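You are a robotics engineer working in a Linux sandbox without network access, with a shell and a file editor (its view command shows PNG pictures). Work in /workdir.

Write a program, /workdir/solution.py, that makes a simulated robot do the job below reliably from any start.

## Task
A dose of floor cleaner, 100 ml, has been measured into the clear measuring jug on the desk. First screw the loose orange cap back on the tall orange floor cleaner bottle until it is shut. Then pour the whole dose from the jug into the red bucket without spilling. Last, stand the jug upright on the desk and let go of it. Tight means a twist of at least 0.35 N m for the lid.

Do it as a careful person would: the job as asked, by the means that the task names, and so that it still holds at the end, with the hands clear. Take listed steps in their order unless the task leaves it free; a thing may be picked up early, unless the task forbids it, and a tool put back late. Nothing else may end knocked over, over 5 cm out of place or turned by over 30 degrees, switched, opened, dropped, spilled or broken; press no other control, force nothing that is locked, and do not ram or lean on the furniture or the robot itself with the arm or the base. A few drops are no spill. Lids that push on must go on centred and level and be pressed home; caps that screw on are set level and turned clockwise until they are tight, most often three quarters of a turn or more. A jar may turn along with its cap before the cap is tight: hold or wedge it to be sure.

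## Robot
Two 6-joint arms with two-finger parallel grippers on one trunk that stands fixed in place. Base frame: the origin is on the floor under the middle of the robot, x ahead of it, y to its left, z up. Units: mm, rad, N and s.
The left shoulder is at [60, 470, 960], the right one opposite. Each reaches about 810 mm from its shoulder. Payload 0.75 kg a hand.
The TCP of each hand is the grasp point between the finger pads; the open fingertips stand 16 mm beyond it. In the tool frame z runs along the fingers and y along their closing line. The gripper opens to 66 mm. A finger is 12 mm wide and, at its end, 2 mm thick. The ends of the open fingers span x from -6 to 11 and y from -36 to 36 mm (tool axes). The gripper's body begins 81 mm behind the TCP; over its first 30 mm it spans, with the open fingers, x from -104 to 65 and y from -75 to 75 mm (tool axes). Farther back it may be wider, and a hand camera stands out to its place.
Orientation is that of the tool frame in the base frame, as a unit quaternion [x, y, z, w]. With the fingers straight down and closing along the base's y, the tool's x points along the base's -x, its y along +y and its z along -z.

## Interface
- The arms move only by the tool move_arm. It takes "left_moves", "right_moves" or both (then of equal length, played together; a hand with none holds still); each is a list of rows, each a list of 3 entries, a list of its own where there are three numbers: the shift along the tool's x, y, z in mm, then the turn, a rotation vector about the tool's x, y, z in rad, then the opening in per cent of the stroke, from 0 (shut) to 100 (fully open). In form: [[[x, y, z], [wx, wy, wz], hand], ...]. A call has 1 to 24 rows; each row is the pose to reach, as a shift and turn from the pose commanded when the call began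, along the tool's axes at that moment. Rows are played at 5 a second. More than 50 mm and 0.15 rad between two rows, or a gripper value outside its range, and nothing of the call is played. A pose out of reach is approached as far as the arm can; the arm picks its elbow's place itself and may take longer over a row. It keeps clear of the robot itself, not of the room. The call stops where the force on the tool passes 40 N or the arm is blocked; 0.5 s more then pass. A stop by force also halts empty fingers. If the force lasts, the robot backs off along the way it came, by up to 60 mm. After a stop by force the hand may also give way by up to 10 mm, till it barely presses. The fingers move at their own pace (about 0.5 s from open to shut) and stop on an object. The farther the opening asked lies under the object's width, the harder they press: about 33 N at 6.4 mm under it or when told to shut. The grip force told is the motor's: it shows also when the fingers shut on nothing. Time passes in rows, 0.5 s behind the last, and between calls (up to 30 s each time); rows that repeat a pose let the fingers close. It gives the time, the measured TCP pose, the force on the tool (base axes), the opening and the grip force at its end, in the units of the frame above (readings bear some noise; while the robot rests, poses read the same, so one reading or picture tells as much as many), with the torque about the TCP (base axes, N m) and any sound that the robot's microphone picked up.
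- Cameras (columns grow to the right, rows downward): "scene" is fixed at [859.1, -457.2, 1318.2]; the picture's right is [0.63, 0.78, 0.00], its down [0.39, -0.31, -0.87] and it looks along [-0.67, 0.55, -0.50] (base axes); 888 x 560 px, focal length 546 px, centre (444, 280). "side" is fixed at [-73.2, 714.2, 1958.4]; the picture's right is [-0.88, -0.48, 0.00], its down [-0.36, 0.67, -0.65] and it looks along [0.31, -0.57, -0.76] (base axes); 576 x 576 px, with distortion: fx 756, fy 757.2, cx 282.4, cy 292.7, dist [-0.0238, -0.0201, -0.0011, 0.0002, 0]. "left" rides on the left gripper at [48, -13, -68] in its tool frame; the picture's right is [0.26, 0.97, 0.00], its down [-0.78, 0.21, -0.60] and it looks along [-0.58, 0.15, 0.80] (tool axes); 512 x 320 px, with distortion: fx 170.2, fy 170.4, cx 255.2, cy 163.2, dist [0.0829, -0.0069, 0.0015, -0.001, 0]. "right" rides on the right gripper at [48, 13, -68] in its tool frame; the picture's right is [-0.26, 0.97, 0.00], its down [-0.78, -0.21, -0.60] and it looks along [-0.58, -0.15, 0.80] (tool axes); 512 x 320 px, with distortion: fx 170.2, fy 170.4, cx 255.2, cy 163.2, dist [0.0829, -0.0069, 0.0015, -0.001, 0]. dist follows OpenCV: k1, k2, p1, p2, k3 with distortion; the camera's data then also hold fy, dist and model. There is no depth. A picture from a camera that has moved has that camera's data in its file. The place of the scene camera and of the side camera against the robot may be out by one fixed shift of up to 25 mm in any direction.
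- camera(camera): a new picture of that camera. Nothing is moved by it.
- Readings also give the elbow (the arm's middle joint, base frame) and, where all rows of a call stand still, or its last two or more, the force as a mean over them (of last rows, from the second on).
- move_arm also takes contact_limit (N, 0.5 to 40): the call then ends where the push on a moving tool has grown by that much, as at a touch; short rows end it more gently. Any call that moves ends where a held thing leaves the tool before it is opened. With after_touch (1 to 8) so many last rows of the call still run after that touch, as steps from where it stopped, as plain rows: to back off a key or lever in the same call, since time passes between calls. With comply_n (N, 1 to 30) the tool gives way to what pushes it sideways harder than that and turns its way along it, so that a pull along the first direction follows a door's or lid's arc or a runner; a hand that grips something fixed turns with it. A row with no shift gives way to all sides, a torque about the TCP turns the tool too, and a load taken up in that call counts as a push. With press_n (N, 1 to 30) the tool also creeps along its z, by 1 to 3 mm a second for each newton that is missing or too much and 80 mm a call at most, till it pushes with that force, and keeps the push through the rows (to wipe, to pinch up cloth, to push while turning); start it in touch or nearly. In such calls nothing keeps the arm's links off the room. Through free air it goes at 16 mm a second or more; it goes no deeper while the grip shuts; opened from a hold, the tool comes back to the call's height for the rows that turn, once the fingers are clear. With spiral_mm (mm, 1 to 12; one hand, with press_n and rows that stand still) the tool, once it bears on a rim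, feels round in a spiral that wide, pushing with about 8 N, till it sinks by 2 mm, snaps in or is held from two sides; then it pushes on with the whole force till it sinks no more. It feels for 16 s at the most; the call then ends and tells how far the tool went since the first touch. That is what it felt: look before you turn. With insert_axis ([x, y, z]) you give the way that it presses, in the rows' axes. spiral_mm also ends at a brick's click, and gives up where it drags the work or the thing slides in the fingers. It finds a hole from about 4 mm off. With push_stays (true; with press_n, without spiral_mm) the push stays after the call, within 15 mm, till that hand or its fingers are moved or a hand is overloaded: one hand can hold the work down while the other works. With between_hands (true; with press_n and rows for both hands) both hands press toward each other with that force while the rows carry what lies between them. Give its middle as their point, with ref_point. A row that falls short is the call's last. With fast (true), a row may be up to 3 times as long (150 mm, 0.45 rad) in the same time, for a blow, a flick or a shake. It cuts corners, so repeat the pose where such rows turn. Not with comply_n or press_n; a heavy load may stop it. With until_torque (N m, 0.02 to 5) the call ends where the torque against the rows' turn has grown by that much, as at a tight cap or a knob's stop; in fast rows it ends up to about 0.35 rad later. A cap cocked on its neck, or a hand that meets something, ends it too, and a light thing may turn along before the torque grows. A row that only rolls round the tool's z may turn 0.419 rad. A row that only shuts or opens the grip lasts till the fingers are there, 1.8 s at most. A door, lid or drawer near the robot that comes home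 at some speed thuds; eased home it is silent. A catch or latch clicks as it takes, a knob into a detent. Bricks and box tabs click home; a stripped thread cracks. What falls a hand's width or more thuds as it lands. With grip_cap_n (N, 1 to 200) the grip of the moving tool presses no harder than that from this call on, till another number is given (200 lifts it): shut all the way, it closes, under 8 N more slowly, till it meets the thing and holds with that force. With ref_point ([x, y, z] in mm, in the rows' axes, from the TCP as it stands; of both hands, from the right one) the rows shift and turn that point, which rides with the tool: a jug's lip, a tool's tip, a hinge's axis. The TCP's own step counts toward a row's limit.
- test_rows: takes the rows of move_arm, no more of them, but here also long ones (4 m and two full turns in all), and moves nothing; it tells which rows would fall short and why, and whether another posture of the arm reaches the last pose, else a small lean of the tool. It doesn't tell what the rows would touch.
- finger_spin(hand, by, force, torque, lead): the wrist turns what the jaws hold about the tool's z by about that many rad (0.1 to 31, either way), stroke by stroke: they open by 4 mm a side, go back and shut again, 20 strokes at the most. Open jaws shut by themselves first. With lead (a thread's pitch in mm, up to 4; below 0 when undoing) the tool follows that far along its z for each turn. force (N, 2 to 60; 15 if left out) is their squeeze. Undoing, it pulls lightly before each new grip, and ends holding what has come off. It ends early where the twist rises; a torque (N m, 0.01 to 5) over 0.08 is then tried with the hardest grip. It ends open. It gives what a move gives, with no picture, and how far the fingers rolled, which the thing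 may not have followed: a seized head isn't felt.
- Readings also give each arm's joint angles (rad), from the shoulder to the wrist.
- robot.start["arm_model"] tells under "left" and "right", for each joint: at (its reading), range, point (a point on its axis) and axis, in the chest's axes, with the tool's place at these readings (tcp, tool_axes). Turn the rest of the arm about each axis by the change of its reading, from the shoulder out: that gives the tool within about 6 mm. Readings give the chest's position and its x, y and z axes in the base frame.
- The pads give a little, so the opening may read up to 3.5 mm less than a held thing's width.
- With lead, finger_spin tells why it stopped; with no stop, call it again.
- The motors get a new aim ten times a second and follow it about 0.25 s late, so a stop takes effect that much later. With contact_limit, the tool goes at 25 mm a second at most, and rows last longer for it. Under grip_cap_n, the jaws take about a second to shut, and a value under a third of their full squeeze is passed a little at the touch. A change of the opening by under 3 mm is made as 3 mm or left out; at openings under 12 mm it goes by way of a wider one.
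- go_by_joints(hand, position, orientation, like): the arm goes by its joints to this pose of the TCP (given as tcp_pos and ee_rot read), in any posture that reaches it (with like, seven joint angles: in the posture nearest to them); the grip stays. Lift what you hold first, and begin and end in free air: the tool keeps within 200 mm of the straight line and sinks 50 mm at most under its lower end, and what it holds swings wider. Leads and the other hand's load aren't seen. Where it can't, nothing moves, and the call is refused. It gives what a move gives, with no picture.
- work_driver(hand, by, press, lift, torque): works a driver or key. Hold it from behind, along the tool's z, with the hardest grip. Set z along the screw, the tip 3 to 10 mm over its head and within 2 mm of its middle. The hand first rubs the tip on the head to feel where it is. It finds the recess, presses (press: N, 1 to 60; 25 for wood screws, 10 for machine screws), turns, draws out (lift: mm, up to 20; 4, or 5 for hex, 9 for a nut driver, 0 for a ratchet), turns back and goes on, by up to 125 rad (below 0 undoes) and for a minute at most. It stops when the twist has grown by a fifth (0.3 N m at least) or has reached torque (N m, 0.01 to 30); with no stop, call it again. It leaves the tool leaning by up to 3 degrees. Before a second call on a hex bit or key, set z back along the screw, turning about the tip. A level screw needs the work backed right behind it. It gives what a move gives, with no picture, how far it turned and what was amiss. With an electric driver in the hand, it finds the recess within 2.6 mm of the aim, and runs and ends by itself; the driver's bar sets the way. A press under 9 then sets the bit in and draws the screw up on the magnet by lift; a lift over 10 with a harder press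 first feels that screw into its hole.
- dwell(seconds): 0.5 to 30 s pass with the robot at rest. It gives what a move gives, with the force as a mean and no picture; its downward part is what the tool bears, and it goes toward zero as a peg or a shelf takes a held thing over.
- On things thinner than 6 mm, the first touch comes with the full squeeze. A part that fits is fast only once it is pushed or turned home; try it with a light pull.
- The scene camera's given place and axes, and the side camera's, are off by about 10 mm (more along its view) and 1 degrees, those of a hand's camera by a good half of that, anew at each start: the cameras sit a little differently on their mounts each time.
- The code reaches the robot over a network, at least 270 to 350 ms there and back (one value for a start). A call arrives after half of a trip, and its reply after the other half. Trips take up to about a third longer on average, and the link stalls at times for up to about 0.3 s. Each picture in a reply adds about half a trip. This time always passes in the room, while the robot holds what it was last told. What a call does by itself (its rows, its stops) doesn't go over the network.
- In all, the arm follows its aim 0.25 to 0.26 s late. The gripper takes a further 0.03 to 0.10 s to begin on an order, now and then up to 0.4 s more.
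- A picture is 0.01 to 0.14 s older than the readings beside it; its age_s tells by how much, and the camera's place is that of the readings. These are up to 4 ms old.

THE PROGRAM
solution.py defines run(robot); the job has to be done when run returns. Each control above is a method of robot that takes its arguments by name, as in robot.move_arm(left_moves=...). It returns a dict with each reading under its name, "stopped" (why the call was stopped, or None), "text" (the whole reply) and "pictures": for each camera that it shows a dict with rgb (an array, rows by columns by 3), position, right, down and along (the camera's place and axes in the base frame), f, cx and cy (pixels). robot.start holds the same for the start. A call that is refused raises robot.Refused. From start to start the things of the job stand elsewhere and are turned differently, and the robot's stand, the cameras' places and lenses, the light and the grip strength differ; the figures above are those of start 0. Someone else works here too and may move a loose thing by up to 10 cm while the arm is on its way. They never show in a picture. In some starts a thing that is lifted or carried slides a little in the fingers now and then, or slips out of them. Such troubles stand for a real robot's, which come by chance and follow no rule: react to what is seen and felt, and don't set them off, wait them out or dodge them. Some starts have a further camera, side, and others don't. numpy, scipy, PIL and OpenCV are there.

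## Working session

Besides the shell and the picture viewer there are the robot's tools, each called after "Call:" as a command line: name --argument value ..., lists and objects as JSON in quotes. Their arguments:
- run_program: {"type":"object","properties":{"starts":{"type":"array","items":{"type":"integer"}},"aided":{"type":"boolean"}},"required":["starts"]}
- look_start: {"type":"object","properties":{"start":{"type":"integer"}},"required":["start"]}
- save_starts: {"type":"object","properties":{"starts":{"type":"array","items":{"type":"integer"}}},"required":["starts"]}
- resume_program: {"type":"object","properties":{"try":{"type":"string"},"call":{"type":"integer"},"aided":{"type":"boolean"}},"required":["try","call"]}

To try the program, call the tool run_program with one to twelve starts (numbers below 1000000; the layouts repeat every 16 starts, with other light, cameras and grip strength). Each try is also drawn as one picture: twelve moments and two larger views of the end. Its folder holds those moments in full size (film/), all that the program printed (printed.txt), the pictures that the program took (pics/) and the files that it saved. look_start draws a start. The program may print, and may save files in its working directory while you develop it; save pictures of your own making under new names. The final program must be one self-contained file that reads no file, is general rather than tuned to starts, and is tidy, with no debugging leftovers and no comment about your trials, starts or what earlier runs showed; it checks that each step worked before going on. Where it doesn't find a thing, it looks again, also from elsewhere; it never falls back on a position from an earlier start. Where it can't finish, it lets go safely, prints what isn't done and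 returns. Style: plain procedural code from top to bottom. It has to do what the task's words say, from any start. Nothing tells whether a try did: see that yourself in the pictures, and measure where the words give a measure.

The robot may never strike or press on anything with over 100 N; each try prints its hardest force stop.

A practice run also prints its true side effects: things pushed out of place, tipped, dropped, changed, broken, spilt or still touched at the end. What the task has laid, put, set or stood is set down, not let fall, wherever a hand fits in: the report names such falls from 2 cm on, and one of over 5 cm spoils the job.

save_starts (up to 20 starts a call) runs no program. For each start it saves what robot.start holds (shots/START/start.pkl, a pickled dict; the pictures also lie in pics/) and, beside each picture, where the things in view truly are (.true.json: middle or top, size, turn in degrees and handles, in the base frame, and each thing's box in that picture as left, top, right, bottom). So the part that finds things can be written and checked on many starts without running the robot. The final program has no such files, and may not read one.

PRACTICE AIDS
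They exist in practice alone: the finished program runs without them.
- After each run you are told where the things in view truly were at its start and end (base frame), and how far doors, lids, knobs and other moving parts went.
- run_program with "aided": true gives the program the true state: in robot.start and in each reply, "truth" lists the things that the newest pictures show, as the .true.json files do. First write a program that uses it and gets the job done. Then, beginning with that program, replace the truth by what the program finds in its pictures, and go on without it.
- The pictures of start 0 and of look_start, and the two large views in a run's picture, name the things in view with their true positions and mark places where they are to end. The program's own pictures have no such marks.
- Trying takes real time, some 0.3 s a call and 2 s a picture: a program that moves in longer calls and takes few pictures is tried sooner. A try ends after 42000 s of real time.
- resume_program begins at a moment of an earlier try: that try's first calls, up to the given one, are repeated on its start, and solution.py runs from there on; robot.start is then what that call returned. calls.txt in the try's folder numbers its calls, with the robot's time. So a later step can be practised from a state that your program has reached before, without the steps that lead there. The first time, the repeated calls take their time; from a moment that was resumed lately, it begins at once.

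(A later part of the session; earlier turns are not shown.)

```bash
cd /workdir && cat src/d_kin.py src/e_plan.py
```

```text
# ---------------------------------------------------------------- the arms' geometry

SIDE = {'right': 1, 'left': -1}
UPPER_ARM, FOREARM, HAND, CRANK = 305.9, 300.0, 199.7, 0.196
LOWEST = np.array([-3.054, -1.815, CRANK, -3.054, 0.15, -3.054])
HIGHEST = np.array([3.054, 1.221, 3.106, 3.054, 2.199, 3.054])


def shoulder(hand):
    return np.array([60.0, -470.0 * SIDE[hand], 960.0])


def links(hand, q):
    """Elbow, wrist and tool axes for one or many sets of six joint angles."""
    q0, q1, q2, q3, q4, q5 = (q * [SIDE[hand], 1, 1, SIDE[hand], 1, SIDE[hand]]).T
    elbow = shoulder(hand) + UPPER_ARM * (rot_z(q0) @ rot_y(q1 + CRANK))[..., 2]
    forearm = rot_z(q0) @ rot_y(q1 + q2)
    return elbow, elbow + FOREARM * forearm[..., 2], forearm @ rot_z(q3) @ rot_y(q4) @ rot_z(q5)


def forward(hand, q):
    _, wrist, R = links(hand, q)
    return wrist + HAND * R[..., 2], R


def inverse(hand, poses):
    """Joint angles for a row of poses, with the elbow up and the wrist bent down. Too far gives an overstretched elbow."""
    p, R = np.array([pose[0] for pose in poses], float), np.array([pose[1] for pose in poses])
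    d = p - HAND * R[..., 2] - shoulder(hand)
    cosine = ((d ** 2).sum(1) - UPPER_ARM ** 2 - FOREARM ** 2) / (2 * UPPER_ARM * FOREARM)
    bend = np.where(cosine < 1, np.arccos(np.clip(cosine, -1, 1)), 1 - cosine)
    q0 = heading(d)
    q1 = np.arctan2(np.hypot(d[:, 0], d[:, 1]), d[:, 2]) - CRANK
    q1 -= np.arctan2(FOREARM * np.sin(bend), UPPER_ARM + FOREARM * np.cos(bend))
    M = (rot_z(q0) @ rot_y(q1 + bend + CRANK)).transpose(0, 2, 1) @ R
    q3, q4, q5 = heading(M[:, :, 2]), np.arccos(np.clip(M[:, 2, 2], -1, 1)), heading(M[:, 2] * [-1, 1, 1])
    return np.column_stack([SIDE[hand] * q0, q1, bend + CRANK, SIDE[hand] * q3, q4, SIDE[hand] * q5])


def hand_down(yaw, lean=0.0):
    """Tool axes with the fingers down and leaning toward the heading yaw; the camera is on the other side."""
    return rot_z(yaw) @ rot_y(np.pi - lean)


def line(poses, step=20.0, turn=0.1):
    """Poses at short steps along straight lines through the given ones."""
    out = [poses[0]]
    for (p0, R0), (p1, R1) in zip(poses, poses[1:]):
        w = rot_vector(R0.T @ R1)
        n = int(np.ceil(max(np.linalg.norm(p1 - p0) / step, np.linalg.norm(w) / turn, 1)))
        shares = np.arange(1, n + 1)[:, None] / n
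        out += zip(p0 + (p1 - p0) * shares, R0 @ rot(w * shares))
    return out


def joint_line(postures, turn=0.1):
    """Joint angles at short steps along straight lines through the given ones."""
    out = [postures[0]]
    for a, b in zip(postures, postures[1:]):
        n = int(np.linalg.norm((b - a) * [1.6, 1.6, 1.4, 1, 1, 1]) / turn) + 1
        out += list(np.linspace(a, b, n + 1)[1:])
    return np.array(out)


def hand_balls(width):
    """Balls (x, y, z, radius in tool axes) that cover the gripper; the first FINGER_BALLS are its fingers."""
    h = width / 2
    fingers = [(4, h + 2, 8, 6), (3, h + 6, -10, 13), (12, h + 12, -32, 15), (-8, h + 12, -32, 15)]
    body = [(14, h + 15, -57, 18), (-14, h + 15, -57, 18), (0, 57, -90, 23), (0, 22, -92, 26), (52, 10, -80, 18)]
    pairs = [(x, s * y, z, r) for x, y, z, r in fingers + body for s in (-1, 1)]
    return np.array(pairs + [(-88, 0, -118, 31), (-48, 0, -125, 23), (0, 0, -125, 38), (0, 0, -165, 36)], float)


FINGER_BALLS = 8


def place_balls(hand, path, balls):
    """Centres (pose, ball, xyz) and radii of the tool's balls and of the forearm along a joint path."""
    elbow, wrist, R = links(hand, np.atleast_2d(path))
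    on_tool = wrist[:, None] + (balls[:, :3] + HAND * UP) @ R.transpose(0, 2, 1)
    on_forearm = wrist[:, None] + (elbow - wrist)[:, None] * np.linspace(0, 1, 8)[:, None]
    return np.concatenate([on_tool, on_forearm], 1), np.r_[balls[:, 3], np.full(8, 38.0)]


def joint_room(path):
    """How far a joint path keeps from the joints' ends and the wrist from the shoulder's axis; negative if it jumps."""
    ends = np.minimum(path - LOWEST, HIGHEST - path) - [0, 0, 0.08, 0, 0, 0]
    outward = np.sin(path[:, 1] + CRANK) + np.sin(path[:, 1] + path[:, 2])
    return min(ends.min(), outward.min() - 0.25, 0.8 - np.abs(np.diff(path, axis=0)).max(initial=0))


# ---------------------------------------------------------------- planning

PLATFORM_FRONT, PLATFORM_TOP, BACKGROUND_TOP = 180.0, 833.0, 960.0
POSTS = dict(bucket=[(0, (0, 205, 225, BUCKET_HEIGHT), (99, 118, 142, 138))],
             bottle=[(0, (165, 212, 255), (31, 21, 20)), (-19, (165, 200), (31, 12)), (19, (165, 200), (31, 12))],
             jug=[(0, (0, JUG_HEIGHT), (49, 61)), (58, (0, JUG_HEIGHT), (0, 14)), (-70, (135,), (12,)), (-90, (133,), (12,))],
             cap=[(0, (CAP_HEIGHT,), (20,))])
POSTS['shut'] = POSTS['bottle']
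OPEN, JUG_OPENING, STROKE, TWIST = 66.0, 50.0, 2.4, 0.55
# Each stage of the pour: the jug's tilt and heading in degrees, and how far its lip is short of and above the bucket's middle.
POUR = ((35, 65, 115, 68), (55, 85, 60, 82), (70, 100, 35, 60), (90, 105, 20, 34), (106, 105, 20, 34))
# Stages of hooking the cap over the neck: how far its low edge is from the middle of the neck's top and above it, and its tilt.
HOOK = ABOVE, TOUCHING, HOOKED, DRAWN, LEVEL = (28, 8, 0.44), (28, -9.5, 0.44), (28, -5.5, 0.44), (9, -5.5, 0.44), (9, -9, 0.0)
CAP_BORE, MOUTH_VIEWS = 17.0, ((15, 0, 110), (28, 0, 68))
CAP_GRIP, NECK_GRIP, SHOULDER_GRIP = 21.0, 236.0, 203.0
LEANS = (0.0, 0.2, -0.2, 0.4, -0.4)
STEPS_BACK = ((0, 0), (0, -25), (-30, -20), (-60, 0), (-50, 50))
JUG_BALLS = np.array([[*p, 12.0] for r, z in ((37, 12), (43, 72), (49, 133)) for p in ring(r, z, n=10)]
                     + [[60, 0, 135, 12], [-90, 0, 45, 14]])


def corner_gap(beside, above):
    return np.where((beside > 0) & (above > 0), np.hypot(beside, above), np.maximum(beside, above))


def gaps(points, things):
    """The distance of the points from each obstacle. Whatever stands behind the things counts as a wall."""
    x, z = points[..., 0], points[..., 2] - DESK
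    back = max((spot[0] + (150 if name == 'bucket' else 110) for name, spot in things.items()), default=500.0)
    found = dict(desk=z, platform=corner_gap(x - PLATFORM_FRONT, z + DESK - PLATFORM_TOP),
                 background=corner_gap(back - x, z + DESK - BACKGROUND_TOP))
    for name, spot in things.items():
        for along, heights, radii in POSTS[name]:
            beside = np.linalg.norm(points[..., :2] - spot[:2] - along * toward(np.nan_to_num(spot[2]))[:2], axis=-1)
            gap = corner_gap(beside - np.interp(z, heights, radii), z - heights[-1])
            found[name] = np.minimum(gap, found.get(name, np.inf))
    return found


def clearance(hand, path, balls, things, other=None, fingers_at=(), skip=(), leaving=False):
    """The least gap along a joint path, to the things and to the balls of the other arm.

    The fingers may touch what is named in fingers_at. A path that is leaving a tight place is only asked not to come
    closer than it starts. Joints near their ends count as a small gap."""
    centres, radii = place_balls(hand, path, balls)
    found = [(gap - radii)[:, FINGER_BALLS * (name in fingers_at):] for name, gap in gaps(centres, things).items() if name not in skip]
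    if other is not None:
        apart = cdist(centres.reshape(-1, 3), other[0].reshape(-1, 3)).reshape(-1, len(radii), len(other[0]), len(other[1]))
        found.append(apart.min(2) - radii[:, None] - other[1])
    return min(400 * joint_room(np.atleast_2d(path)), *(gap.min() + leaving * max(0, 15 - gap[0].min()) for gap in found))


def find_route(hand, start, goal, balls, things, other):
    """A joint path from start to goal, with the shoulder raised on the way as far as needed, and its clearance."""
    enough = min(37, clearance(hand, start, balls, things, other, leaving=True), clearance(hand, goal, balls, things, other)) - 2
    best = -np.inf, None
    for first, last in ((0, 0), (0, 0.25), (0.25, 0), (0.25, 0.25), (0, 0.5), (0.5, 0), (0.5, 0.5), (0.8, 0.8)):
        path = joint_line([start, start - [0, first, 0, 0, 0, 0], goal - [0, last, 0, 0, 0, 0], goal])
        best = max(best, (clearance(hand, path, balls, things, other, leaving=True), path), key=lambda route: route[0])
        if best[0] >= enough:
            break
    return best


def straight(hand, *poses):
    """The joint path along straight lines through the poses."""
    return inverse(hand, line(poses, 30, 0.15))


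def backed(pose, distance):
    return pose[0] - distance * pose[1][:, 2], pose[1]


def best_of(options):
    """Among (clearance, cost, plan), the one with the most room for its cost. A clearance counts up to 30 mm."""
    return max(options, key=lambda option: min(option[0], 30) - option[1] - 100 * (option[0] < 5), default=(-np.inf, 0, None))


def plan_pinch(things, name, height, shifts=((0, 0, 0),), leans=LEANS):
    """How the right hand takes a thing from above at this height and carries it along the shifts."""
    p, options = at_height(things[name], DESK + height), []
    outward = heading(p - shoulder('right'))
    for lean, turn in product(leans, np.arange(-11, 12) * np.pi / 12):
        R = hand_down(outward + turn, lean)
        path = straight('right', backed((p, R), 70), *((p + shift, R) for shift in shifts))
        gap = clearance('right', path, hand_balls(OPEN), things, fingers_at=(name, 'desk'))
        options.append((gap, 40 * abs(lean) + abs(turn), R))
    return best_of(options)


def cap_pose(load, R, ahead, neck, out, up, tilt):
    """The hand's pose that has the cap's edge so far ahead of and above the neck's top, and the cap tilted down that way."""
    tip = rot(tilt * np.cross(UP, ahead))
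    return neck + out * ahead + up * UP - tip @ (CAP_BORE * ahead + R @ load['p']), tip @ R


def cap_lookout(neck, R, mouth):
    """The hand's pose that has the bottle's mouth at this place in the tool's axes."""
    return neck + (MOUTH - NECK_TOP) * UP - R @ mouth, R


def plan_seat(things, load):
    """The hand's axes with the cap level, and the way to tilt the cap.

    That way is along the closing line, where the cap cannot tip in the fingers, and square to the arm."""
    neck, options = at_height(things['bottle'], DESK + NECK_TOP), []
    across, level = np.cross(UP, toward(heading(neck - shoulder('right')))), load['R'].T
    for half, skew, sense in product((0, np.pi), (0, 0.2, -0.2, 0.4, -0.4), (1, -1)):
        R = rot_z(heading(across) - heading(level[:, 1]) + half + skew) @ level
        poses = [cap_pose(load, R, sense * across, neck, *way) for way in HOOK]
        path = straight('right', *(cap_lookout(neck, poses[0][1], mouth) for mouth in MOUTH_VIEWS), *poses)
        gap = clearance('right', path, hand_balls(48)[FINGER_BALLS:], things, skip=('bottle',))
        options.append((gap, 25 * abs(skew) + np.ptp(path, axis=0).max() + 20 * max(0, 0.9 - path[:, 2].min()), (R, sense * across)))
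    return best_of(options)


def plan_cap(things):
    """How the right hand takes the cap so that it can also put it on."""
    options = []
    for lean in LEANS:
        gap, cost, R = plan_pinch(things, 'cap', CAP_GRIP, leans=[lean])
        seat_gap, seat_cost, _ = plan_seat(things, dict(p=-CAP_GRIP * R[2], R=R.T)) if gap > 0 else (gap, 0, None)
        options.append((min(gap, seat_gap), cost + seat_cost, R))
    return best_of(options)


def twist_path(spot, middle):
    """The right arm's joint path for a clockwise stroke on the cap, with its last joint passing through middle."""
    q = straight('right', (at_height(spot, DESK + CAP_SEAT + CAP_GRIP), hand_down(0)))[0]
    return np.array([np.r_[q[:5], middle + roll] for roll in np.linspace(-STROKE / 2, STROKE / 2, 9)])


def hold_pose(spot, hold):
    return at_height(spot, DESK + SHOULDER_GRIP), hand_down(hold['azimuth'], np.pi / 2 - hold['dip']) @ rot_z(hold['roll'])


def plan_hold(things, name='bottle'):
    """How the left hand holds the bottle by its shoulder while the right hand turns the cap."""
    spot, options = things[name], []
    over = at_height(spot, DESK + NECK_TOP + CAP_GRIP + 18)
    if joint_room(straight('right', (over, hand_down(heading(over - shoulder('right')))))) < 0.03:
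        return best_of([])
    strokes = {middle: twist_path(spot, middle) for middle in (-1.57, -0.8, 0.0, 0.8, 1.57)}
    for azimuth, dip, roll in product(np.radians(np.arange(-100, 41, 10)), (0.0, 0.07, 0.14), (0.0, np.pi)):
        hold = dict(azimuth=azimuth, dip=dip, roll=roll)
        path = straight('left', backed(hold_pose(spot, hold), 70), hold_pose(spot, hold))
        gap = clearance('left', path, hand_balls(OPEN), things, fingers_at=(name,))
        askew = abs(wrap(2 * (azimuth - spot[2]))) / 2
        for middle in strokes if gap > 0 else ():
            between = clearance('right', strokes[middle], hand_balls(48)[FINGER_BALLS:], things,
                                place_balls('left', path[-1], hand_balls(48)), skip=(name,))
            cost = 10 * dip + 8 * askew ** 2 + abs(middle)
            options.append((min(gap, between), cost, dict(hold, middle=middle)))
    return best_of(options)


def plan_bottle_shift(things):
    """The shortest shift of the bottle that leaves room to pick up the cap and to screw it on with both hands."""
    options = []
    for length in (0, 22, 44, 66, 88):
        for angle in np.arange(12 if length else 1) * np.pi / 6:
            shift = length * toward(angle)
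            moved = dict(things, bottle=things['bottle'] + shift)
            body = np.vstack([standing(BOTTLE_RINGS[k][::4], moved['bottle']) for k in (1, 3)])
            around = gaps(body, things)
            if length and (min(around[name].min() for name in ('cap', 'jug', 'bucket', 'background')) < 12
                           or moved['bottle'][0] < min(things['bottle'][0], things['cap'][0] + 30)):
                continue
            gap, cost, _ = plan_hold(moved)
            options.append((min(gap, plan_cap(moved)[0]) if gap > 0 else gap, cost / 2 + length / 5, shift))
        if best_of(options)[0] > 11:
            break
    return best_of(options)


def jug_grips():
    """Ways to hold the jug: by the top of its handle, or else by its wall. Each is the hand's pose in the jug's frame,
    with the heading there of the side to pour over, which is opposite the hand."""
    grips = [dict(p=np.array([-77.0, 0, 120]), R=hand_down(0.0, lean), pours=0.0, lip=72.0, width=18.0, cost=20 * abs(lean - 0.3))
             for lean in (0.3, 0.15, 0.45)]
    for pours, side, lean in product(np.radians([40, -40, 65, -65, 90, -90, 115, -115, 138, -138]), (1, -1), (0, 0.22, -0.22)):
        R = rot_z(pours) @ rot_y(-0.085) @ hand_down(side * np.pi / 2, lean)
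        grips.append(dict(p=at_height(-58 * toward(pours), 128), R=R, pours=pours, lip=60.0, width=2.0,
                          cost=20 + 2 * abs(pours) + 20 * abs(lean)))
    return grips


def with_jug(grip):
    """Balls that cover the hand and the jug in it."""
    return np.vstack([hand_balls(grip['width']), np.column_stack([(JUG_BALLS[:, :3] - grip['p']) @ grip['R'], JUG_BALLS[:, 3]])])


def jug_poses(grip, stations):
    """Hand poses that take the jug through stations (x, y, z of its foot, heading of its pouring side, tilt)."""
    stations = np.array(stations, float)
    way = np.vstack([stations[:1]] + [np.linspace(a, b, int(np.linalg.norm((b - a) * [1, 1, 1, 250, 300]) / 30) + 2)[1:]
                                      for a, b in zip(stations, stations[1:])])
    R = rot_z(way[:, 3]) @ rot_y(way[:, 4]) @ rot_z(-grip['pours'])
    return list(zip(way[:, :3] + R @ grip['p'], R @ grip['R']))


def stands_at(spot, grip, height=0.0):
    return [spot[0], spot[1], DESK + height, wrap(spot[2] + grip['pours']), 0.0]


def pour_stations(bucket, grip, outward, swing):
    """The jug tips sideways to the arm's outward heading, and its lip comes in low over the bucket's rim."""
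    stations = []
    for tilt, aside, short, above in POUR:
        tilt, azimuth = np.radians(tilt), outward + swing * np.radians(aside)
        lip = at_height(bucket, DESK + BUCKET_HEIGHT + above + 8 * abs(grip['pours'])) - short * toward(azimuth) - 25 * toward(outward)
        stations.append([*(lip - rot_z(azimuth) @ rot_y(tilt) @ [grip['lip'], 0, JUG_HEIGHT]), azimuth, tilt])
    return stations


def take_pose(spot, grip):
    return jug_poses(grip, [stands_at(spot, grip)])[0]


def plan_pour(things, grip):
    """The stations from the jug's spot to the bucket, and those of the pour."""
    rest = {name: spot for name, spot in things.items() if name != 'jug'}
    lifted, balls, options = np.array(stands_at(things['jug'], grip, 25)), with_jug(grip), []
    outward = heading(at_height(things['bucket'], 0) - shoulder('left'))
    for swing, laps in product((1.0, 1.15, -1.0), (-1, 0, 1)):
        pour = pour_stations(things['bucket'], grip, outward + 2 * np.pi * laps, swing)
        turn, pour_poses = pour[0][3] - lifted[3], jug_poses(grip, pour)
        for back, rise, share in product(STEPS_BACK, (150, 210, 270), (0.0, 0.7)) if abs(turn) < 4 else ():
            carry = [lifted, lifted + [*back, 85, 0, 0], lifted + [*back, rise, share * turn, 0.3 * share], pour[0]]
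            path = inverse('left', jug_poses(grip, carry) + pour_poses)
            if joint_room(path) > 0.03:
                cost = abs(turn) + np.hypot(*back) / 25 + share + 30 * max(0, 0.25 - joint_room(path))
                options.append((clearance('left', path, balls, rest, leaving=True), cost, (carry, pour)))
    return best_of(options)


def plan_jug(things):
    """The grip on the jug that the left hand can take and pour with."""
    options = []
    for grip in jug_grips():
        path = straight('left', backed(take_pose(things['jug'], grip), 110), take_pose(things['jug'], grip))
        gap = clearance('left', path, hand_balls(JUG_OPENING), things, fingers_at=('jug',))
        options.append((gap, grip['cost'], grip))
    while options:
        gap, _, grip = best = best_of(options)
        if gap > 4 and plan_pour(things, grip)[0] > 4:
            return grip
        options = [option for option in options if option is not best]
    raise Failed('there is no room to take the jug and pour')


def plan_jug_shift(things):
    """A shift that takes the jug away from the bottle and the cap but no nearer to the desk's edge, or None."""
    rest, options = {name: spot for name, spot in things.items() if name != 'jug'}, []
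    for shift in np.array(list(product((0, 20, 40), range(-120, 121, 20), (0,))), float):
        way = np.vstack([standing(JUG_BALLS[:, :3], things['jug'] + share * shift) for share in (0.5, 0.75, 1)])
        if min(gap.min() for name, gap in gaps(way, rest).items() if name != 'desk') > 30:
            options.append((min(np.linalg.norm((things['jug'] + shift - things[name])[:2]) for name in ('bottle', 'cap')), shift))
    for _, shift in sorted(options, key=lambda option: -option[0])[:8]:
        try:
            plan_jug(dict(things, jug=things['jug'] + shift))
        except Failed:
            continue
        return shift if shift.any() else None
    return None
```

```bash
cd /workdir && cat src/f_move.py src/g_look.py
```

```text
# ---------------------------------------------------------------- moving an arm

class Failed(Exception):
    """A step went wrong in a way that it cannot put right by itself."""


def make_arms(robot):
    """The right and the left arm. They share what is known of the things."""
    things, memory, arms = {}, dict(turned=0.0, blue=0.0, slipped=None), []
    for hand in SIDE:
        arm = dict(robot=robot, hand=hand, things=things, memory=memory, grip=100.0, load=None, fix=np.zeros(3), offset=np.zeros(3),
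                   mount=np.zeros(6), backdrops=[robot.start['pictures'][hand]['rgb']] if hand in robot.start['pictures'] else [],
                   lag_up=np.array([3, 0, 5, 2, 4, 4]) / 1000, lag_down=np.array([-5, -36, -17, -2, -6, -6]) / 1000)
        read(arm, robot.start)
        arm['aim'] = arm['q']
        arms.append(arm)
    arms[0]['other'], arms[1]['other'] = arms[1], arms[0]
    return arms


def read(arm, reply):
    hand = arm['hand']
    arm['q'] = np.delete(np.array(reply[hand + '_joint angles'], float), 2)
    arm['p'], arm['R'] = np.array(reply[hand + '_tcp_pos'], float), Rotation.from_quat(reply[hand + '_ee_rot']).as_matrix()
    arm['width'], arm['torque'] = reply[hand + '_gripper_width'], np.array(reply[hand + '_wrist_torque'])


def play(arm, aims, **options):
    """Command a row of joint angles. False if the call was stopped."""
    hand, robot = arm['hand'], arm['robot']
    way = [arm['aim']]
    for aim in np.clip(aims, LOWEST + 0.02, HIGHEST - 0.02):
        (p0, R0), (p1, R1) = forward(hand, way[-1]), forward(hand, aim)
        n = int(max(np.linalg.norm(p1 - p0) / 42, np.linalg.norm(rot_vector(R0.T @ R1)) / 0.135)) + 1
        way += list(np.linspace(way[-1], aim, n + 1)[1:])
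    for k in range(1, len(way), 24):
        part = way[k:k + 24]
        p0, R0 = forward(hand, arm['aim'])
        rows = [[((p - p0) @ R0).tolist(), rot_vector(R0.T @ R).tolist(), float(arm['grip'])]
                for p, R in zip(*forward(hand, np.array(part)))]
        reply = robot.move_arm(**{hand + '_moves': rows}, **options)
        read(arm, reply)
        arm['aim'] = part[-1]
        if reply['stopped']:
            after_stop(arm, reply)
            return False
        if 'out of reach' in reply['text']:
            take_new_aim(arm)
            return False
    return True


def after_stop(arm, reply):
    """After a stop the commanded pose is the measured one, and the joints lag alike both ways."""
    arm['aim'], arm['lag_up'] = arm['q'], (arm['lag_up'] - arm['lag_down']) / 2
    arm['lag_down'] = -arm['lag_up']
    if 'left the tool' in reply['stopped'] and arm['load']:
        lose_load(arm)


def lose_load(arm):
    arm['memory']['slipped'], arm['load'] = arm['load']['name'], None
    raise Failed(f"the {arm['memory']['slipped']} slipped out of the fingers")


def take_new_aim(arm):
    """Command the pose where the hand is, so that the commanded pose is known again."""
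    q = arm['q'] + (arm['lag_up'] + arm['lag_down']) / 2
    p, R = forward(arm['hand'], q)
    read(arm, arm['robot'].go_by_joints(hand=arm['hand'], position=p.tolist(), like=np.insert(q, 2, 0).tolist(),
                                        orientation=Rotation.from_matrix(R).as_quat().tolist()))
    arm['aim'] = q


def follow(arm, path, free=True, **options):
    """Move along a joint path, leading each soft joint by the lag that it has in its direction of motion.

    The lags are learnt again after each move through free air."""
    q, lag, sense, aims = arm['q'], arm['aim'] - arm['q'], np.zeros(6), []
    for goal in path:
        moving = np.abs(goal - q) > 0.0012
        sense = np.where(moving, np.sign(goal - q), sense)
        lag = np.where(sense > 0, arm['lag_up'], np.where(sense < 0, arm['lag_down'], lag))
        q = np.where(moving, goal, q)
        aims.append(q + lag)
    done = play(arm, aims + aims[-1:], **options)
    if arm['load']:
        arm['load']['trail'] += list(path if done else path[:np.linalg.norm(np.array(path) - arm['q'], axis=1).argmin()])
    if done and free:
        seen = np.clip(arm['aim'] - arm['q'], [-0.02, -0.09, -0.06, -0.04, -0.04, -0.03], 0.04)
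        arm['lag_up'] = np.where(sense > 0, seen, np.maximum(arm['lag_up'], seen))
        arm['lag_down'] = np.where(sense < 0, seen, np.minimum(arm['lag_down'], seen))
    return done


def within_reach(hand, p, R):
    """The pose, with the tool tipped outward as little as it takes for the arm to get there."""
    axis = np.cross(R[:, 2], toward(heading(p - shoulder(hand))))
    for angle in np.arange(0, 0.3, 0.01):
        if joint_room(inverse(hand, [(p, rot(angle * axis) @ R)])) > -0.02:
            return p, rot(angle * axis) @ R
    raise Failed('a pose is out of reach')


def glide(arm, pose, step=25.0, exact=False):
    """Move the tool straight to a pose through free air; if exact, correct until it is within a millimetre."""
    p, R = within_reach(arm['hand'], *pose)
    path = inverse(arm['hand'], line([(arm['p'], arm['R']), (p, R)], step))
    if np.abs(np.diff(path, axis=0)).max() > 0.8:
        raise Failed('a joint would have to turn right round')
    move(arm, path[1:])
    for _ in range(3 if exact else 0):
        if np.linalg.norm(arm['p'] - p) > 1.0:
            move(arm, path[-1:])


def move(arm, path):
    if not follow(arm, path):
        raise Failed(f"the {arm['hand']} arm was stopped on its way")


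def balls_of(arm):
    centres, radii = place_balls(arm['hand'], arm['q'], hand_balls(arm['width']))
    return centres + arm['offset'], radii


def travel(arm, pose):
    """Go round the things and the other arm to a pose."""
    start, goal = np.clip(arm['q'], LOWEST + 0.1, HIGHEST - 0.02), inverse(arm['hand'], [within_reach(arm['hand'], *pose)])[0]
    gap, path = find_route(arm['hand'], start, goal, hand_balls(arm['width']), arm['things'], balls_of(arm['other']))
    if gap < 0:
        raise Failed(f"there is no clear way for the {arm['hand']} arm")
    arm['fix'], arm['offset'] = np.zeros(3), np.zeros(3)
    move(arm, path[1:])


def park(arm):
    p = np.array([250.0, -440.0 * SIDE[arm['hand']], 1170.0])
    if np.linalg.norm(arm['p'] - p) > 20:
        travel(arm, (p, hand_down(0.0)))


def set_grip(arm, width):
    """Set the opening in mm, with 0 to squeeze."""
    arm['grip'] = width / 0.66
    play(arm, [arm['aim']] * 4)


def feel_down(arm, lowest):
    """Go on sinking in short steps until the hand stays behind. False if it gets down to the height lowest instead."""
    heights = [arm['p'][2]]
    while heights[-1] > lowest:
        here, below = inverse(arm['hand'], [(arm['p'], arm['R']), (arm['p'] - 1.5 * UP, arm['R'])])
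        moved = play(arm, [arm['aim'] + below - here])
        heights.append(arm['p'][2])
        if not moved or len(heights) > 4 and heights[-4] - heights[-1] < 1.2:
            return True
    return False
# ---------------------------------------------------------------- looking

LOOSE, CAPPED = ('bucket', 'bottle', 'jug', 'cap'), ('bucket', 'shut', 'jug')
FIXED_DOUBT, HAND_DOUBT, MOUNT_DOUBT = (15, 0.015, 0.015), (6, 0.04, 0.04), (5, 5, 5, 0.008, 0.008, 0.008)
CORNERS = unit(np.array([d for d in product((-1, 0, 1), repeat=3) if any(d)]))


def on_tool(arm, points):
    return arm['p'] + arm['offset'] + np.asarray(points, float) @ arm['R'].T


def carried(arm, points):
    """Where these points of the thing in the hand are."""
    return on_tool(arm, arm['load']['p'] + points @ arm['load']['R'].T)


def remounted(view, arm, mount):
    """The view with its camera shifted by mount[:3] and turned by mount[3:], in tool axes."""
    return dict(view, p=view['p'] + arm['offset'] + arm['R'] @ mount[:3], R=rot(arm['R'] @ mount[3:]) @ view['R'])


def fit_mount(arm, view):
    """Where the hand's camera truly sits, from the edges of the open fingers."""
    h, points, ahead = arm['width'] / 2, [], []
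    for s in (-1, 1):
        back, middle, front = np.array([[8.9, s * (h + 1.9), 12.4], [8.9, s * (h + 0.15), 12.4], [-0.9, s * (h + 0.15), 12.4]])
        for a, b, n in ((back + [6.6, s * 11.7, -30], back, 24), (middle, front, 12), (front, front + [-9.9, s * 2.4, -30], 24)):
            points.append(np.linspace(0.88 * a + 0.12 * b, 0.12 * a + 0.88 * b, n))
            ahead.append(points[-1] - s * unit(b - a))
    points, placed = on_tool(arm, np.vstack(points)), remounted(view, arm, np.zeros(6))
    normal = normals(project(placed, points), project(placed, on_tool(arm, np.vstack(ahead))))
    shifts = np.array(list(product(np.arange(-16, 16.1, 1.33), repeat=3)))
    uv = project(placed, points[::2] - (shifts @ arm['R'].T)[:, None])
    step = sample(view['dark'], uv - 3 * normal[::2]) - sample(view['dark'], uv + 3 * normal[::2])
    score, fits = np.clip(step, -0.12, 0.2).mean(1), []

    def misses(mount):
        return ((project(remounted(view, arm, mount), points) - edge) * normal).sum(1)

    for _ in range(6):
        mount = np.r_[shifts[score.argmax()], 0, 0, 0]
        score[np.linalg.norm((shifts - mount[:3]) * [1, 1, 0.6], axis=1) < 4] = -1
        for span in (4, 3, 2, 2):
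            edge, weight = find_edges(view, project(remounted(view, arm, mount), points), normal, span, 'dark')
            mount = solve(lambda mount: misses(mount) * weight / 0.3, mount, np.zeros(6), MOUNT_DOUBT)
        fits.append((np.mean((np.abs(misses(mount)) < 0.7) & (weight > 0)) - 0.01 * np.sum((mount / MOUNT_DOUBT) ** 2), mount))
    return max(fits, key=lambda found: found[0])[1]


def ball_parts(arm):
    centres, radii = balls_of(arm)
    return list(centres[0, :, None] + radii[:, None, None] * CORNERS)


def hand_view(arm):
    """A new picture of the hand's camera, with the fingers and the other arm marked as hiding."""
    picture = arm['robot'].camera(camera=arm['hand'])['pictures'][arm['hand']]
    if arm['width'] > OPEN - 1 and len(arm['backdrops']) < 8:
        arm['backdrops'].append(picture['rgb'])
        arm['mount'] = fit_mount(arm, make_view(dict(picture, rgb=np.mean(arm['backdrops'], 0))))
    view = remounted(make_view(picture), arm, arm['mount'])
    finger = np.array([[-0.9, 0, 12.4], [8.9, 0, 12.4], [8.9, 2, 12.4], [22, 25, -48], [-21, 5, -48], [28, 5, -48], [-21, 25, -48]])
    parts = [on_tool(arm, (finger + [0, arm['width'] / 2, 0]) * [1, s, 1]) for s in (-1, 1)]
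    parts += [part for part in ball_parts(arm['other']) if (part[0] - view['p']) @ view['R'][:, 2] > 60]
    return hidden_by(view, parts)


def as_read(arm, pose):
    """What the arm must read to truly be at a pose among the things that its camera saw last."""
    untip = rot([arm['fix'][1], arm['fix'][2], 0]).T
    return arm['eye'] + untip @ (pose[0] - arm['offset'] - arm['eye'] - arm['fix'][0] * UP), untip @ pose[1]


def note(arm, view, spots):
    """Note where the things are in this view. The jug's heading goes by all views since the last survey."""
    if 'jug' in spots:
        arm['memory']['votes'] += handle_votes(view, spots)
        spots['jug'][2] = jug_heading(arm['memory']['votes'])[0]
    arm['things'].update(spots)


def look(arm, guesses, radius):
    """Look with the hand's camera. Gives the view and the spots of the things seen."""
    view = hidden_by(hand_view(arm), [carried(arm, part) for part in SOLIDS[arm['load']['name']]] if arm['load'] else [], 0)
    arm['fix'], spots = find_things(view, guesses, radius, HAND_DOUBT, arm['fix'])
    arm['eye'] = view['p'] - arm['offset']
    return levelled(view, arm['fix']), spots


def sight(arm, name, radius):
    """Look at a thing. What it seems to be off its known spot is the error of the arm's readings, if it has not been moved."""
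    things, fix = arm['things'], arm['fix']
    view, spots = look(arm, things, radius)
    if name not in spots:
        arm['fix'] = fix
        view, spots = look(arm, {name: things[name]}, radius + 21)
    if name not in spots:
        raise Failed(f'the {name} is not where it was')
    error = at_height(things[name] - spots[name], 0)
    if np.linalg.norm(error) > 25 and check_unmoved(arm, [name]):
        raise Failed(f'the {name} is not where it was')
    arm['offset'] = arm['offset'] + error
    note(arm, dict(view, p=view['p'] + error), {seen: spot + error for seen, spot in spots.items()})


def fixed_view(arm, camera):
    view = make_view(arm['robot'].camera(camera=camera)['pictures'][camera])
    return hidden_by(view, ball_parts(arm) + ball_parts(arm['other']), 1)


def check_unmoved(arm, names):
    """Make sure, by the fixed cameras, that these things still stand where they did at the last survey.

    Gives the names of those that they cannot see."""
    for camera, (fix, before) in arm['memory']['fixed'].items():
        guesses = {name: before[name] for name in names if name in before}
        now = find_things(fixed_view(arm, camera), guesses, 111, (0.01, 1e-5, 1e-5), fix)[1] if guesses else {}
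        for name, spot in now.items():
            if np.linalg.norm((spot - before[name])[:2]) > 15:
                raise Failed(f'the {name} has been moved')
        names = [name for name in names if name not in now]
    return names


def lookout(arm, target, aside):
    """A high pose from which the hand's camera has the target ahead of its fingers."""
    outward = target[:2] - shoulder(arm['hand'])[:2]
    back = np.clip(np.linalg.norm(outward) - 420, 20, 200)
    return at_height(target[:2] - back * unit(outward), 1110), hand_down(heading(outward) + aside, back / 500)


def survey(arm, names):
    """Find these things: roughly with the fixed cameras, then from above with the hand, from several places if need be."""
    things, memory = arm['things'], arm['memory']
    memory.update(votes=np.zeros(len(HEADINGS)), fixed={})
    park(arm['other'])
    for camera in ('side', 'scene'):
        if camera in arm['robot'].start['pictures']:
            view = fixed_view(arm, camera)
            fix, spots = find_things(view, dict.fromkeys(names), 0, FIXED_DOUBT)
            memory['fixed'] = {camera: (fix, spots), **memory['fixed']}
            note(arm, levelled(view, fix), spots)
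    unseen = set(names)
    for attempt, aside in enumerate((0.0, 0.0, 0.6, -0.6, 0.0, 0.0)):
        known = [things[name] for name in unseen if name in things]
        target = np.mean(known, 0) if known and attempt < 4 else np.array([400.0, 250.0 * (attempt % 2) - 220.0])
        travel(arm, lookout(arm, target, aside))
        view, spots = look(arm, {name: None if attempt > 1 and name in unseen else things.get(name) for name in names}, 50)
        note(arm, view, spots)
        unseen -= set(spots)
        if jug_heading(memory['votes'])[1] < 6 - 0.8 * attempt:
            unseen.add('jug')
        if not unseen:
            return
    raise Failed(f"the {' and the '.join(sorted(unseen))} cannot be found")


def approach(arm, name, pose_at, distances=(110, 45)):
    """Close in along the tool's axis on the pose that pose_at gives for a thing's spot, looking and correcting on the way."""
    things = arm['things']
    travel(arm, backed(pose_at(things[name]), distances[0]))
    for distance, radius in zip((*distances[1:], 12), (51, 21)):
        sight(arm, name, radius)
        glide(arm, backed(as_read(arm, pose_at(things[name])), distance), exact=True)
    glide(arm, as_read(arm, pose_at(things[name])), step=4)
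```

```bash
cd /workdir && cat src/h_job.py
```

```text
# ---------------------------------------------------------------- taking and putting down

def grasp(arm, name, width):
    """Shut the fingers on a thing of about this width, and note how it sits in them."""
    opening = arm['grip'] * OPEN / 100
    set_grip(arm, 0)
    if abs(arm['width'] - width) > max(0.2 * width, 5):
        raise Failed(f'the fingers missed the {name}')
    p, R = as_read(arm, (at_height(arm['things'][name], DESK), np.eye(3)))
    arm['memory']['slipped'] = None
    arm['load'] = dict(name=name, p=(p - arm['p']) @ arm['R'], R=arm['R'].T @ R, width=arm['width'], opening=opening,
                       home=(arm['p'], arm['R']), trail=[])


def check_load(arm):
    if arm['width'] < 0.5 * arm['load']['width'] - 2:
        lose_load(arm)


def let_go(arm, opening=OPEN, distance=75):
    arm['load'] = None
    set_grip(arm, opening)
    glide(arm, backed((arm['p'], arm['R']), distance))


def set_down(arm, pose):
    """Stand what the hand holds on the desk, where the hand has about this pose, and let go of it."""
    glide(arm, (pose[0] + 13 * UP, pose[1]), step=10, exact=True)
    glide(arm, (pose[0] + 7 * UP, pose[1]), step=2)
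    feel_down(arm, pose[0][2] - 8)
    let_go(arm, arm['load']['opening'])


def retrace(arm):
    """Bring what the hand holds back the way it came, to just above where it stood."""
    load = arm['load']
    way = [q for q in load['trail'][::-1] if np.linalg.norm(forward(arm['hand'], q)[0] - load['home'][0]) > 15]
    done = not way or follow(arm, way)
    load['trail'] = [] if done else way[np.linalg.norm(np.array(way) - arm['q'], axis=1).argmin():][::-1]
    if not done:
        raise Failed(f"the {arm['hand']} arm was stopped on its way back")


def shift_load(arm, shift):
    """Carry what the hand has just taken a little way over the desk, and stand it there."""
    name, (p, R) = arm['load']['name'], arm['load']['home']
    glide(arm, (p + 15 * UP, R), step=4, exact=True)
    glide(arm, (p + shift + 15 * UP, R), step=6)
    check_load(arm)
    arm['things'][name] = arm['things'][name] + shift
    arm['load'].update(home=(p + shift, R), trail=[])
    set_down(arm, (p + shift, R))


def take_jug(left):
    """Take the jug. Gives the grip as it has turned out."""
    things = left['things']
    grip = plan_jug(things)
    set_grip(left, JUG_OPENING)
    approach(left, 'jug', lambda spot: take_pose(spot, grip))
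    grasp(left, 'jug', grip['width'])
    unturn = rot_z(-things['jug'][2])
    return dict(grip, p=unturn @ (left['p'] - at_height(things['jug'], DESK) + left['offset']), R=unturn @ left['R'])


# ---------------------------------------------------------------- the cap

def make_room(right, left):
    """Where the things stand too close for the hands, move the jug aside and shift the bottle a little."""
    things = right['things']
    gap, _, shift = plan_bottle_shift(things)
    if gap < 8:
        aside = plan_jug_shift(things)
        if aside is not None:
            park(right)
            take_jug(left)
            shift_load(left, aside)
            set_grip(left, OPEN)
            survey(right, LOOSE)
            gap, _, shift = plan_bottle_shift(things)
    if gap < 2:
        raise Failed('there is no room for both hands at the bottle')
    if shift.any():
        gap, _, R = plan_pinch(things, 'bottle', NECK_GRIP, [0 * UP, 15 * UP, shift + 15 * UP, shift])
        if gap < 4:
            raise Failed('there is no room to shift the bottle')
        approach(right, 'bottle', lambda spot: (at_height(spot, DESK + NECK_GRIP), R), (90, 45))
        grasp(right, 'bottle', 33)
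        shift_load(right, shift)


def pick_cap(right):
    things = right['things']
    gap, _, R = plan_cap(things)
    if gap < 2:
        raise Failed('there is no room to pick up the cap')
    approach(right, 'cap', lambda spot: (at_height(spot, DESK + CAP_GRIP), R))
    grasp(right, 'cap', 38)
    right['load']['p'][1] = 0.0
    del things['cap']
    glide(right, backed(right['load']['home'], 90))
    check_load(right)


def find_neck(right, R):
    """Where the neck's top is by the arm's readings. The cap in the fingers is measured in the same picture."""
    neck = at_height(right['things']['bottle'], DESK + NECK_TOP)
    travel(right, cap_lookout(neck, R, MOUTH_VIEWS[0]))
    check_load(right)
    sight(right, 'bottle', 39)
    neck = as_read(right, (neck, R))[0]
    glide(right, cap_lookout(neck, R, MOUTH_VIEWS[1]), exact=True)
    view = hand_view(right)
    slip = find_shift(view, carried(right, SOLIDS['cap'][0]), 'warm', 9)
    if slip is None:
        raise Failed('the cap has slid in the fingers')
    right['load']['p'] += slip @ right['R']
    mouth = neck + right['offset'] + ring(16.5, MOUTH - NECK_TOP)
    shift = find_shift(hidden_by(view, [carried(right, SOLIDS['cap'][0])], 1), mouth, 'dark', 18)
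    if shift is None:
        raise Failed("the bottle's mouth cannot be seen")
    return neck + shift


def hook_cap(right, R, ahead, neck):
    """Bring the cap down over the neck. False if it stays on top.

    The cap fits closely and tips in the fingers if it is pressed on the rim. So it is tilted and hooked over the neck,
    draws the rocking bottle into line and is levelled."""
    def pose(out, up, tilt):
        return cap_pose(right['load'], R, ahead, neck, out, up, tilt)

    glide(right, pose(*np.add(ABOVE, TOUCHING) / 2), step=2)
    if not feel_down(right, pose(*TOUCHING)[0][2] - 12):
        return False
    neck = neck + (right['p'][2] - pose(*TOUCHING)[0][2]) * UP
    glide(right, pose(*HOOKED), exact=True)
    swing = wrap(heading(pose(*DRAWN)[0] - shoulder('right')) - heading(right['p'] - shoulder('right')))
    follow(right, joint_line([right['q'], right['q'] + [swing, 0, 0, 0, 0, 0]], 0.008)[1:], free=False)
    for way in np.linspace(DRAWN, LEVEL, 7)[1:]:
        glide(right, pose(*way), step=3)
    for out in CAP_BORE + np.array([2, -4, 8]):
        follow(right, straight('right', pose(out, right['p'][2] - pose(out, 0, 0)[0][2], 0)), free=False)
        feel_down(right, pose(out, -25, 0)[0][2])
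        check_load(right)
        if right['p'][2] < pose(out, -12, 0)[0][2]:
            return True
    return False


def put_cap_on(right, left):
    things = right['things']
    survey(right, LOOSE)
    make_room(right, left)
    pick_cap(right)
    load = right['load']
    gap, _, (R, ahead) = plan_seat(things, load)
    if gap < 0:
        raise Failed('there is no room to put the cap on')
    neck = find_neck(right, cap_pose(load, R, ahead, 0, *ABOVE)[1])
    glide(right, cap_pose(load, R, ahead, neck, *ABOVE), step=10, exact=True)
    way_back = list(load['trail'])
    if not hook_cap(right, R, ahead, neck):
        glide(right, (right['p'] + 30 * UP, right['R']), step=4)
        load['trail'] = way_back
        raise Failed('the cap does not go over the neck')
    things['shut'] = things.pop('bottle')
    let_go(right)


def hold_bottle(left):
    gap, _, hold = plan_hold(left['things'], 'shut')
    if gap < 0:
        raise Failed('there is no room for both hands at the bottle')
    approach(left, 'shut', lambda spot: hold_pose(spot, hold), (70, 45))
    set_grip(left, 0)
    if left['width'] < 30:
        raise Failed('the fingers missed the bottle')
    return hold


def stroke(right, pose, turn):
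    """Take the cap at this pose, turn it clockwise and let go. Gives how far it went and whether the twist stopped it."""
    glide(right, pose, exact=True)
    set_grip(right, 0)
    if abs(right['width'] - 38.5) > 3.5:
        raise Failed('the fingers missed the cap')
    before, rows = right['q'][5], [[[0, 0, 0.45 * roll], [0, 0, roll], 0] for roll in np.linspace(0, turn, 25)[1:].tolist()]
    reply = right['robot'].move_arm(right_moves=rows, until_torque=TWIST)
    read(right, reply)
    right['memory']['turned'] += right['q'][5] - before
    if reply['stopped']:
        after_stop(right, reply)
    else:
        p, R = forward('right', right['aim'])
        right['aim'] = inverse('right', [(p + R @ rows[-1][0], R @ rot(rows[-1][1]))])[0]
    set_grip(right, 56)
    return right['q'][5] - before, 'torque grew' in (reply['stopped'] or '')


def tighten_cap(right, left):
    """With the bottle held, turn the cap stroke by stroke until a fresh grip on it is stopped by the twist at once."""
    things = right['things']
    survey(right, CAPPED)
    park(right)
    hold = hold_bottle(left)
    R = forward('right', twist_path(things['shut'], hold['middle'])[0])[1]
    approach(right, 'shut', lambda spot: (at_height(spot, DESK + CAP_SEAT + CAP_GRIP), R), (90, 45))
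    pose, stopped = as_read(right, (at_height(things['shut'], DESK + CAP_SEAT + CAP_GRIP), R)), False
    for _ in range(7):
        turned, stopped = stroke(right, pose, STROKE / 2 if stopped else STROKE)
        if stopped and turned < 0.35:
            break
    else:
        raise Failed('the cap does not get tight')
    if right['memory']['turned'] < 2.5:
        raise Failed('the cap is stuck before it is home')
    let_go(right)
    go_clear(left)
    go_clear(right)


# ---------------------------------------------------------------- the jug

def blue_in_jug(left):
    """How blue the floor of the jug in the hand looks."""
    view = hand_view(left)
    floor = np.vstack([ring(radius, 8, n=radius) for radius in (10, 20, 30)])
    return np.median(sample(view['blue'], project(view, carried(left, floor))))


def pour_dose(right, left):
    things, memory = left['things'], left['memory']
    survey(left, CAPPED)
    grip = take_jug(left)
    gap, _, stations = plan_pour(things, grip)
    if gap < 0:
        raise Failed('there is no room to carry the jug to the bucket')
    carry, pour = stations
    glide(left, jug_poses(grip, carry[:1])[0], step=5)
    memory['blue'] = max(memory['blue'], blue_in_jug(left))
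    for part, step in ((carry, 16), (pour[:2], 16), (pour[1:], 6)):
        check_load(left)
        check_unmoved(left, ['bucket'])
        move(left, inverse('left', line(jug_poses(grip, part), step, step / 280)))
    left['robot'].dwell(seconds=4)
    retrace(left)
    check_load(left)
    if blue_in_jug(left) > memory['blue'] - 0.1:
        raise Failed('the jug is not empty')


def stand_jug(right, left):
    if left['load']:
        set_down(left, left['load']['home'])
    if left['memory']['slipped'] == 'jug':
        raise Failed('the jug was not set down')
    park(left)


# ---------------------------------------------------------------- the whole job

def go_clear(arm):
    """Put back what the hand holds, or just open it, and park the arm."""
    for _ in range(3):
        try:
            if arm['load']:
                retrace(arm)
                set_down(arm, arm['load']['home'])
            elif arm['p'][2] < DESK + 340:
                let_go(arm, max(arm['width'], OPEN * (arm['grip'] == 0)))
            park(arm)
            set_grip(arm, OPEN)
            return
        except (Failed, arm['robot'].Refused) as trouble:
            print(f"The {arm['hand']} arm is not clear yet: {trouble}.")


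def run(robot):
    right, left = make_arms(robot)
    steps = [(put_cap_on, 'putting the cap on'), (tighten_cap, 'screwing the cap tight'),
             (pour_dose, 'pouring the dose'), (stand_jug, 'standing the jug on the desk')]
    for k, (step, words) in enumerate(steps):
        for _ in range(4):
            try:
                step(right, left)
                break
            except (Failed, robot.Refused) as trouble:
                print(f'Trouble in {words}: {trouble}.')
                go_clear(left)
                go_clear(right)
        else:
            print('Not done:', '; '.join(words for _, words in steps[k:]))
            return
    print('The cap is tight, the dose is in the bucket and the jug stands on the desk.')
```

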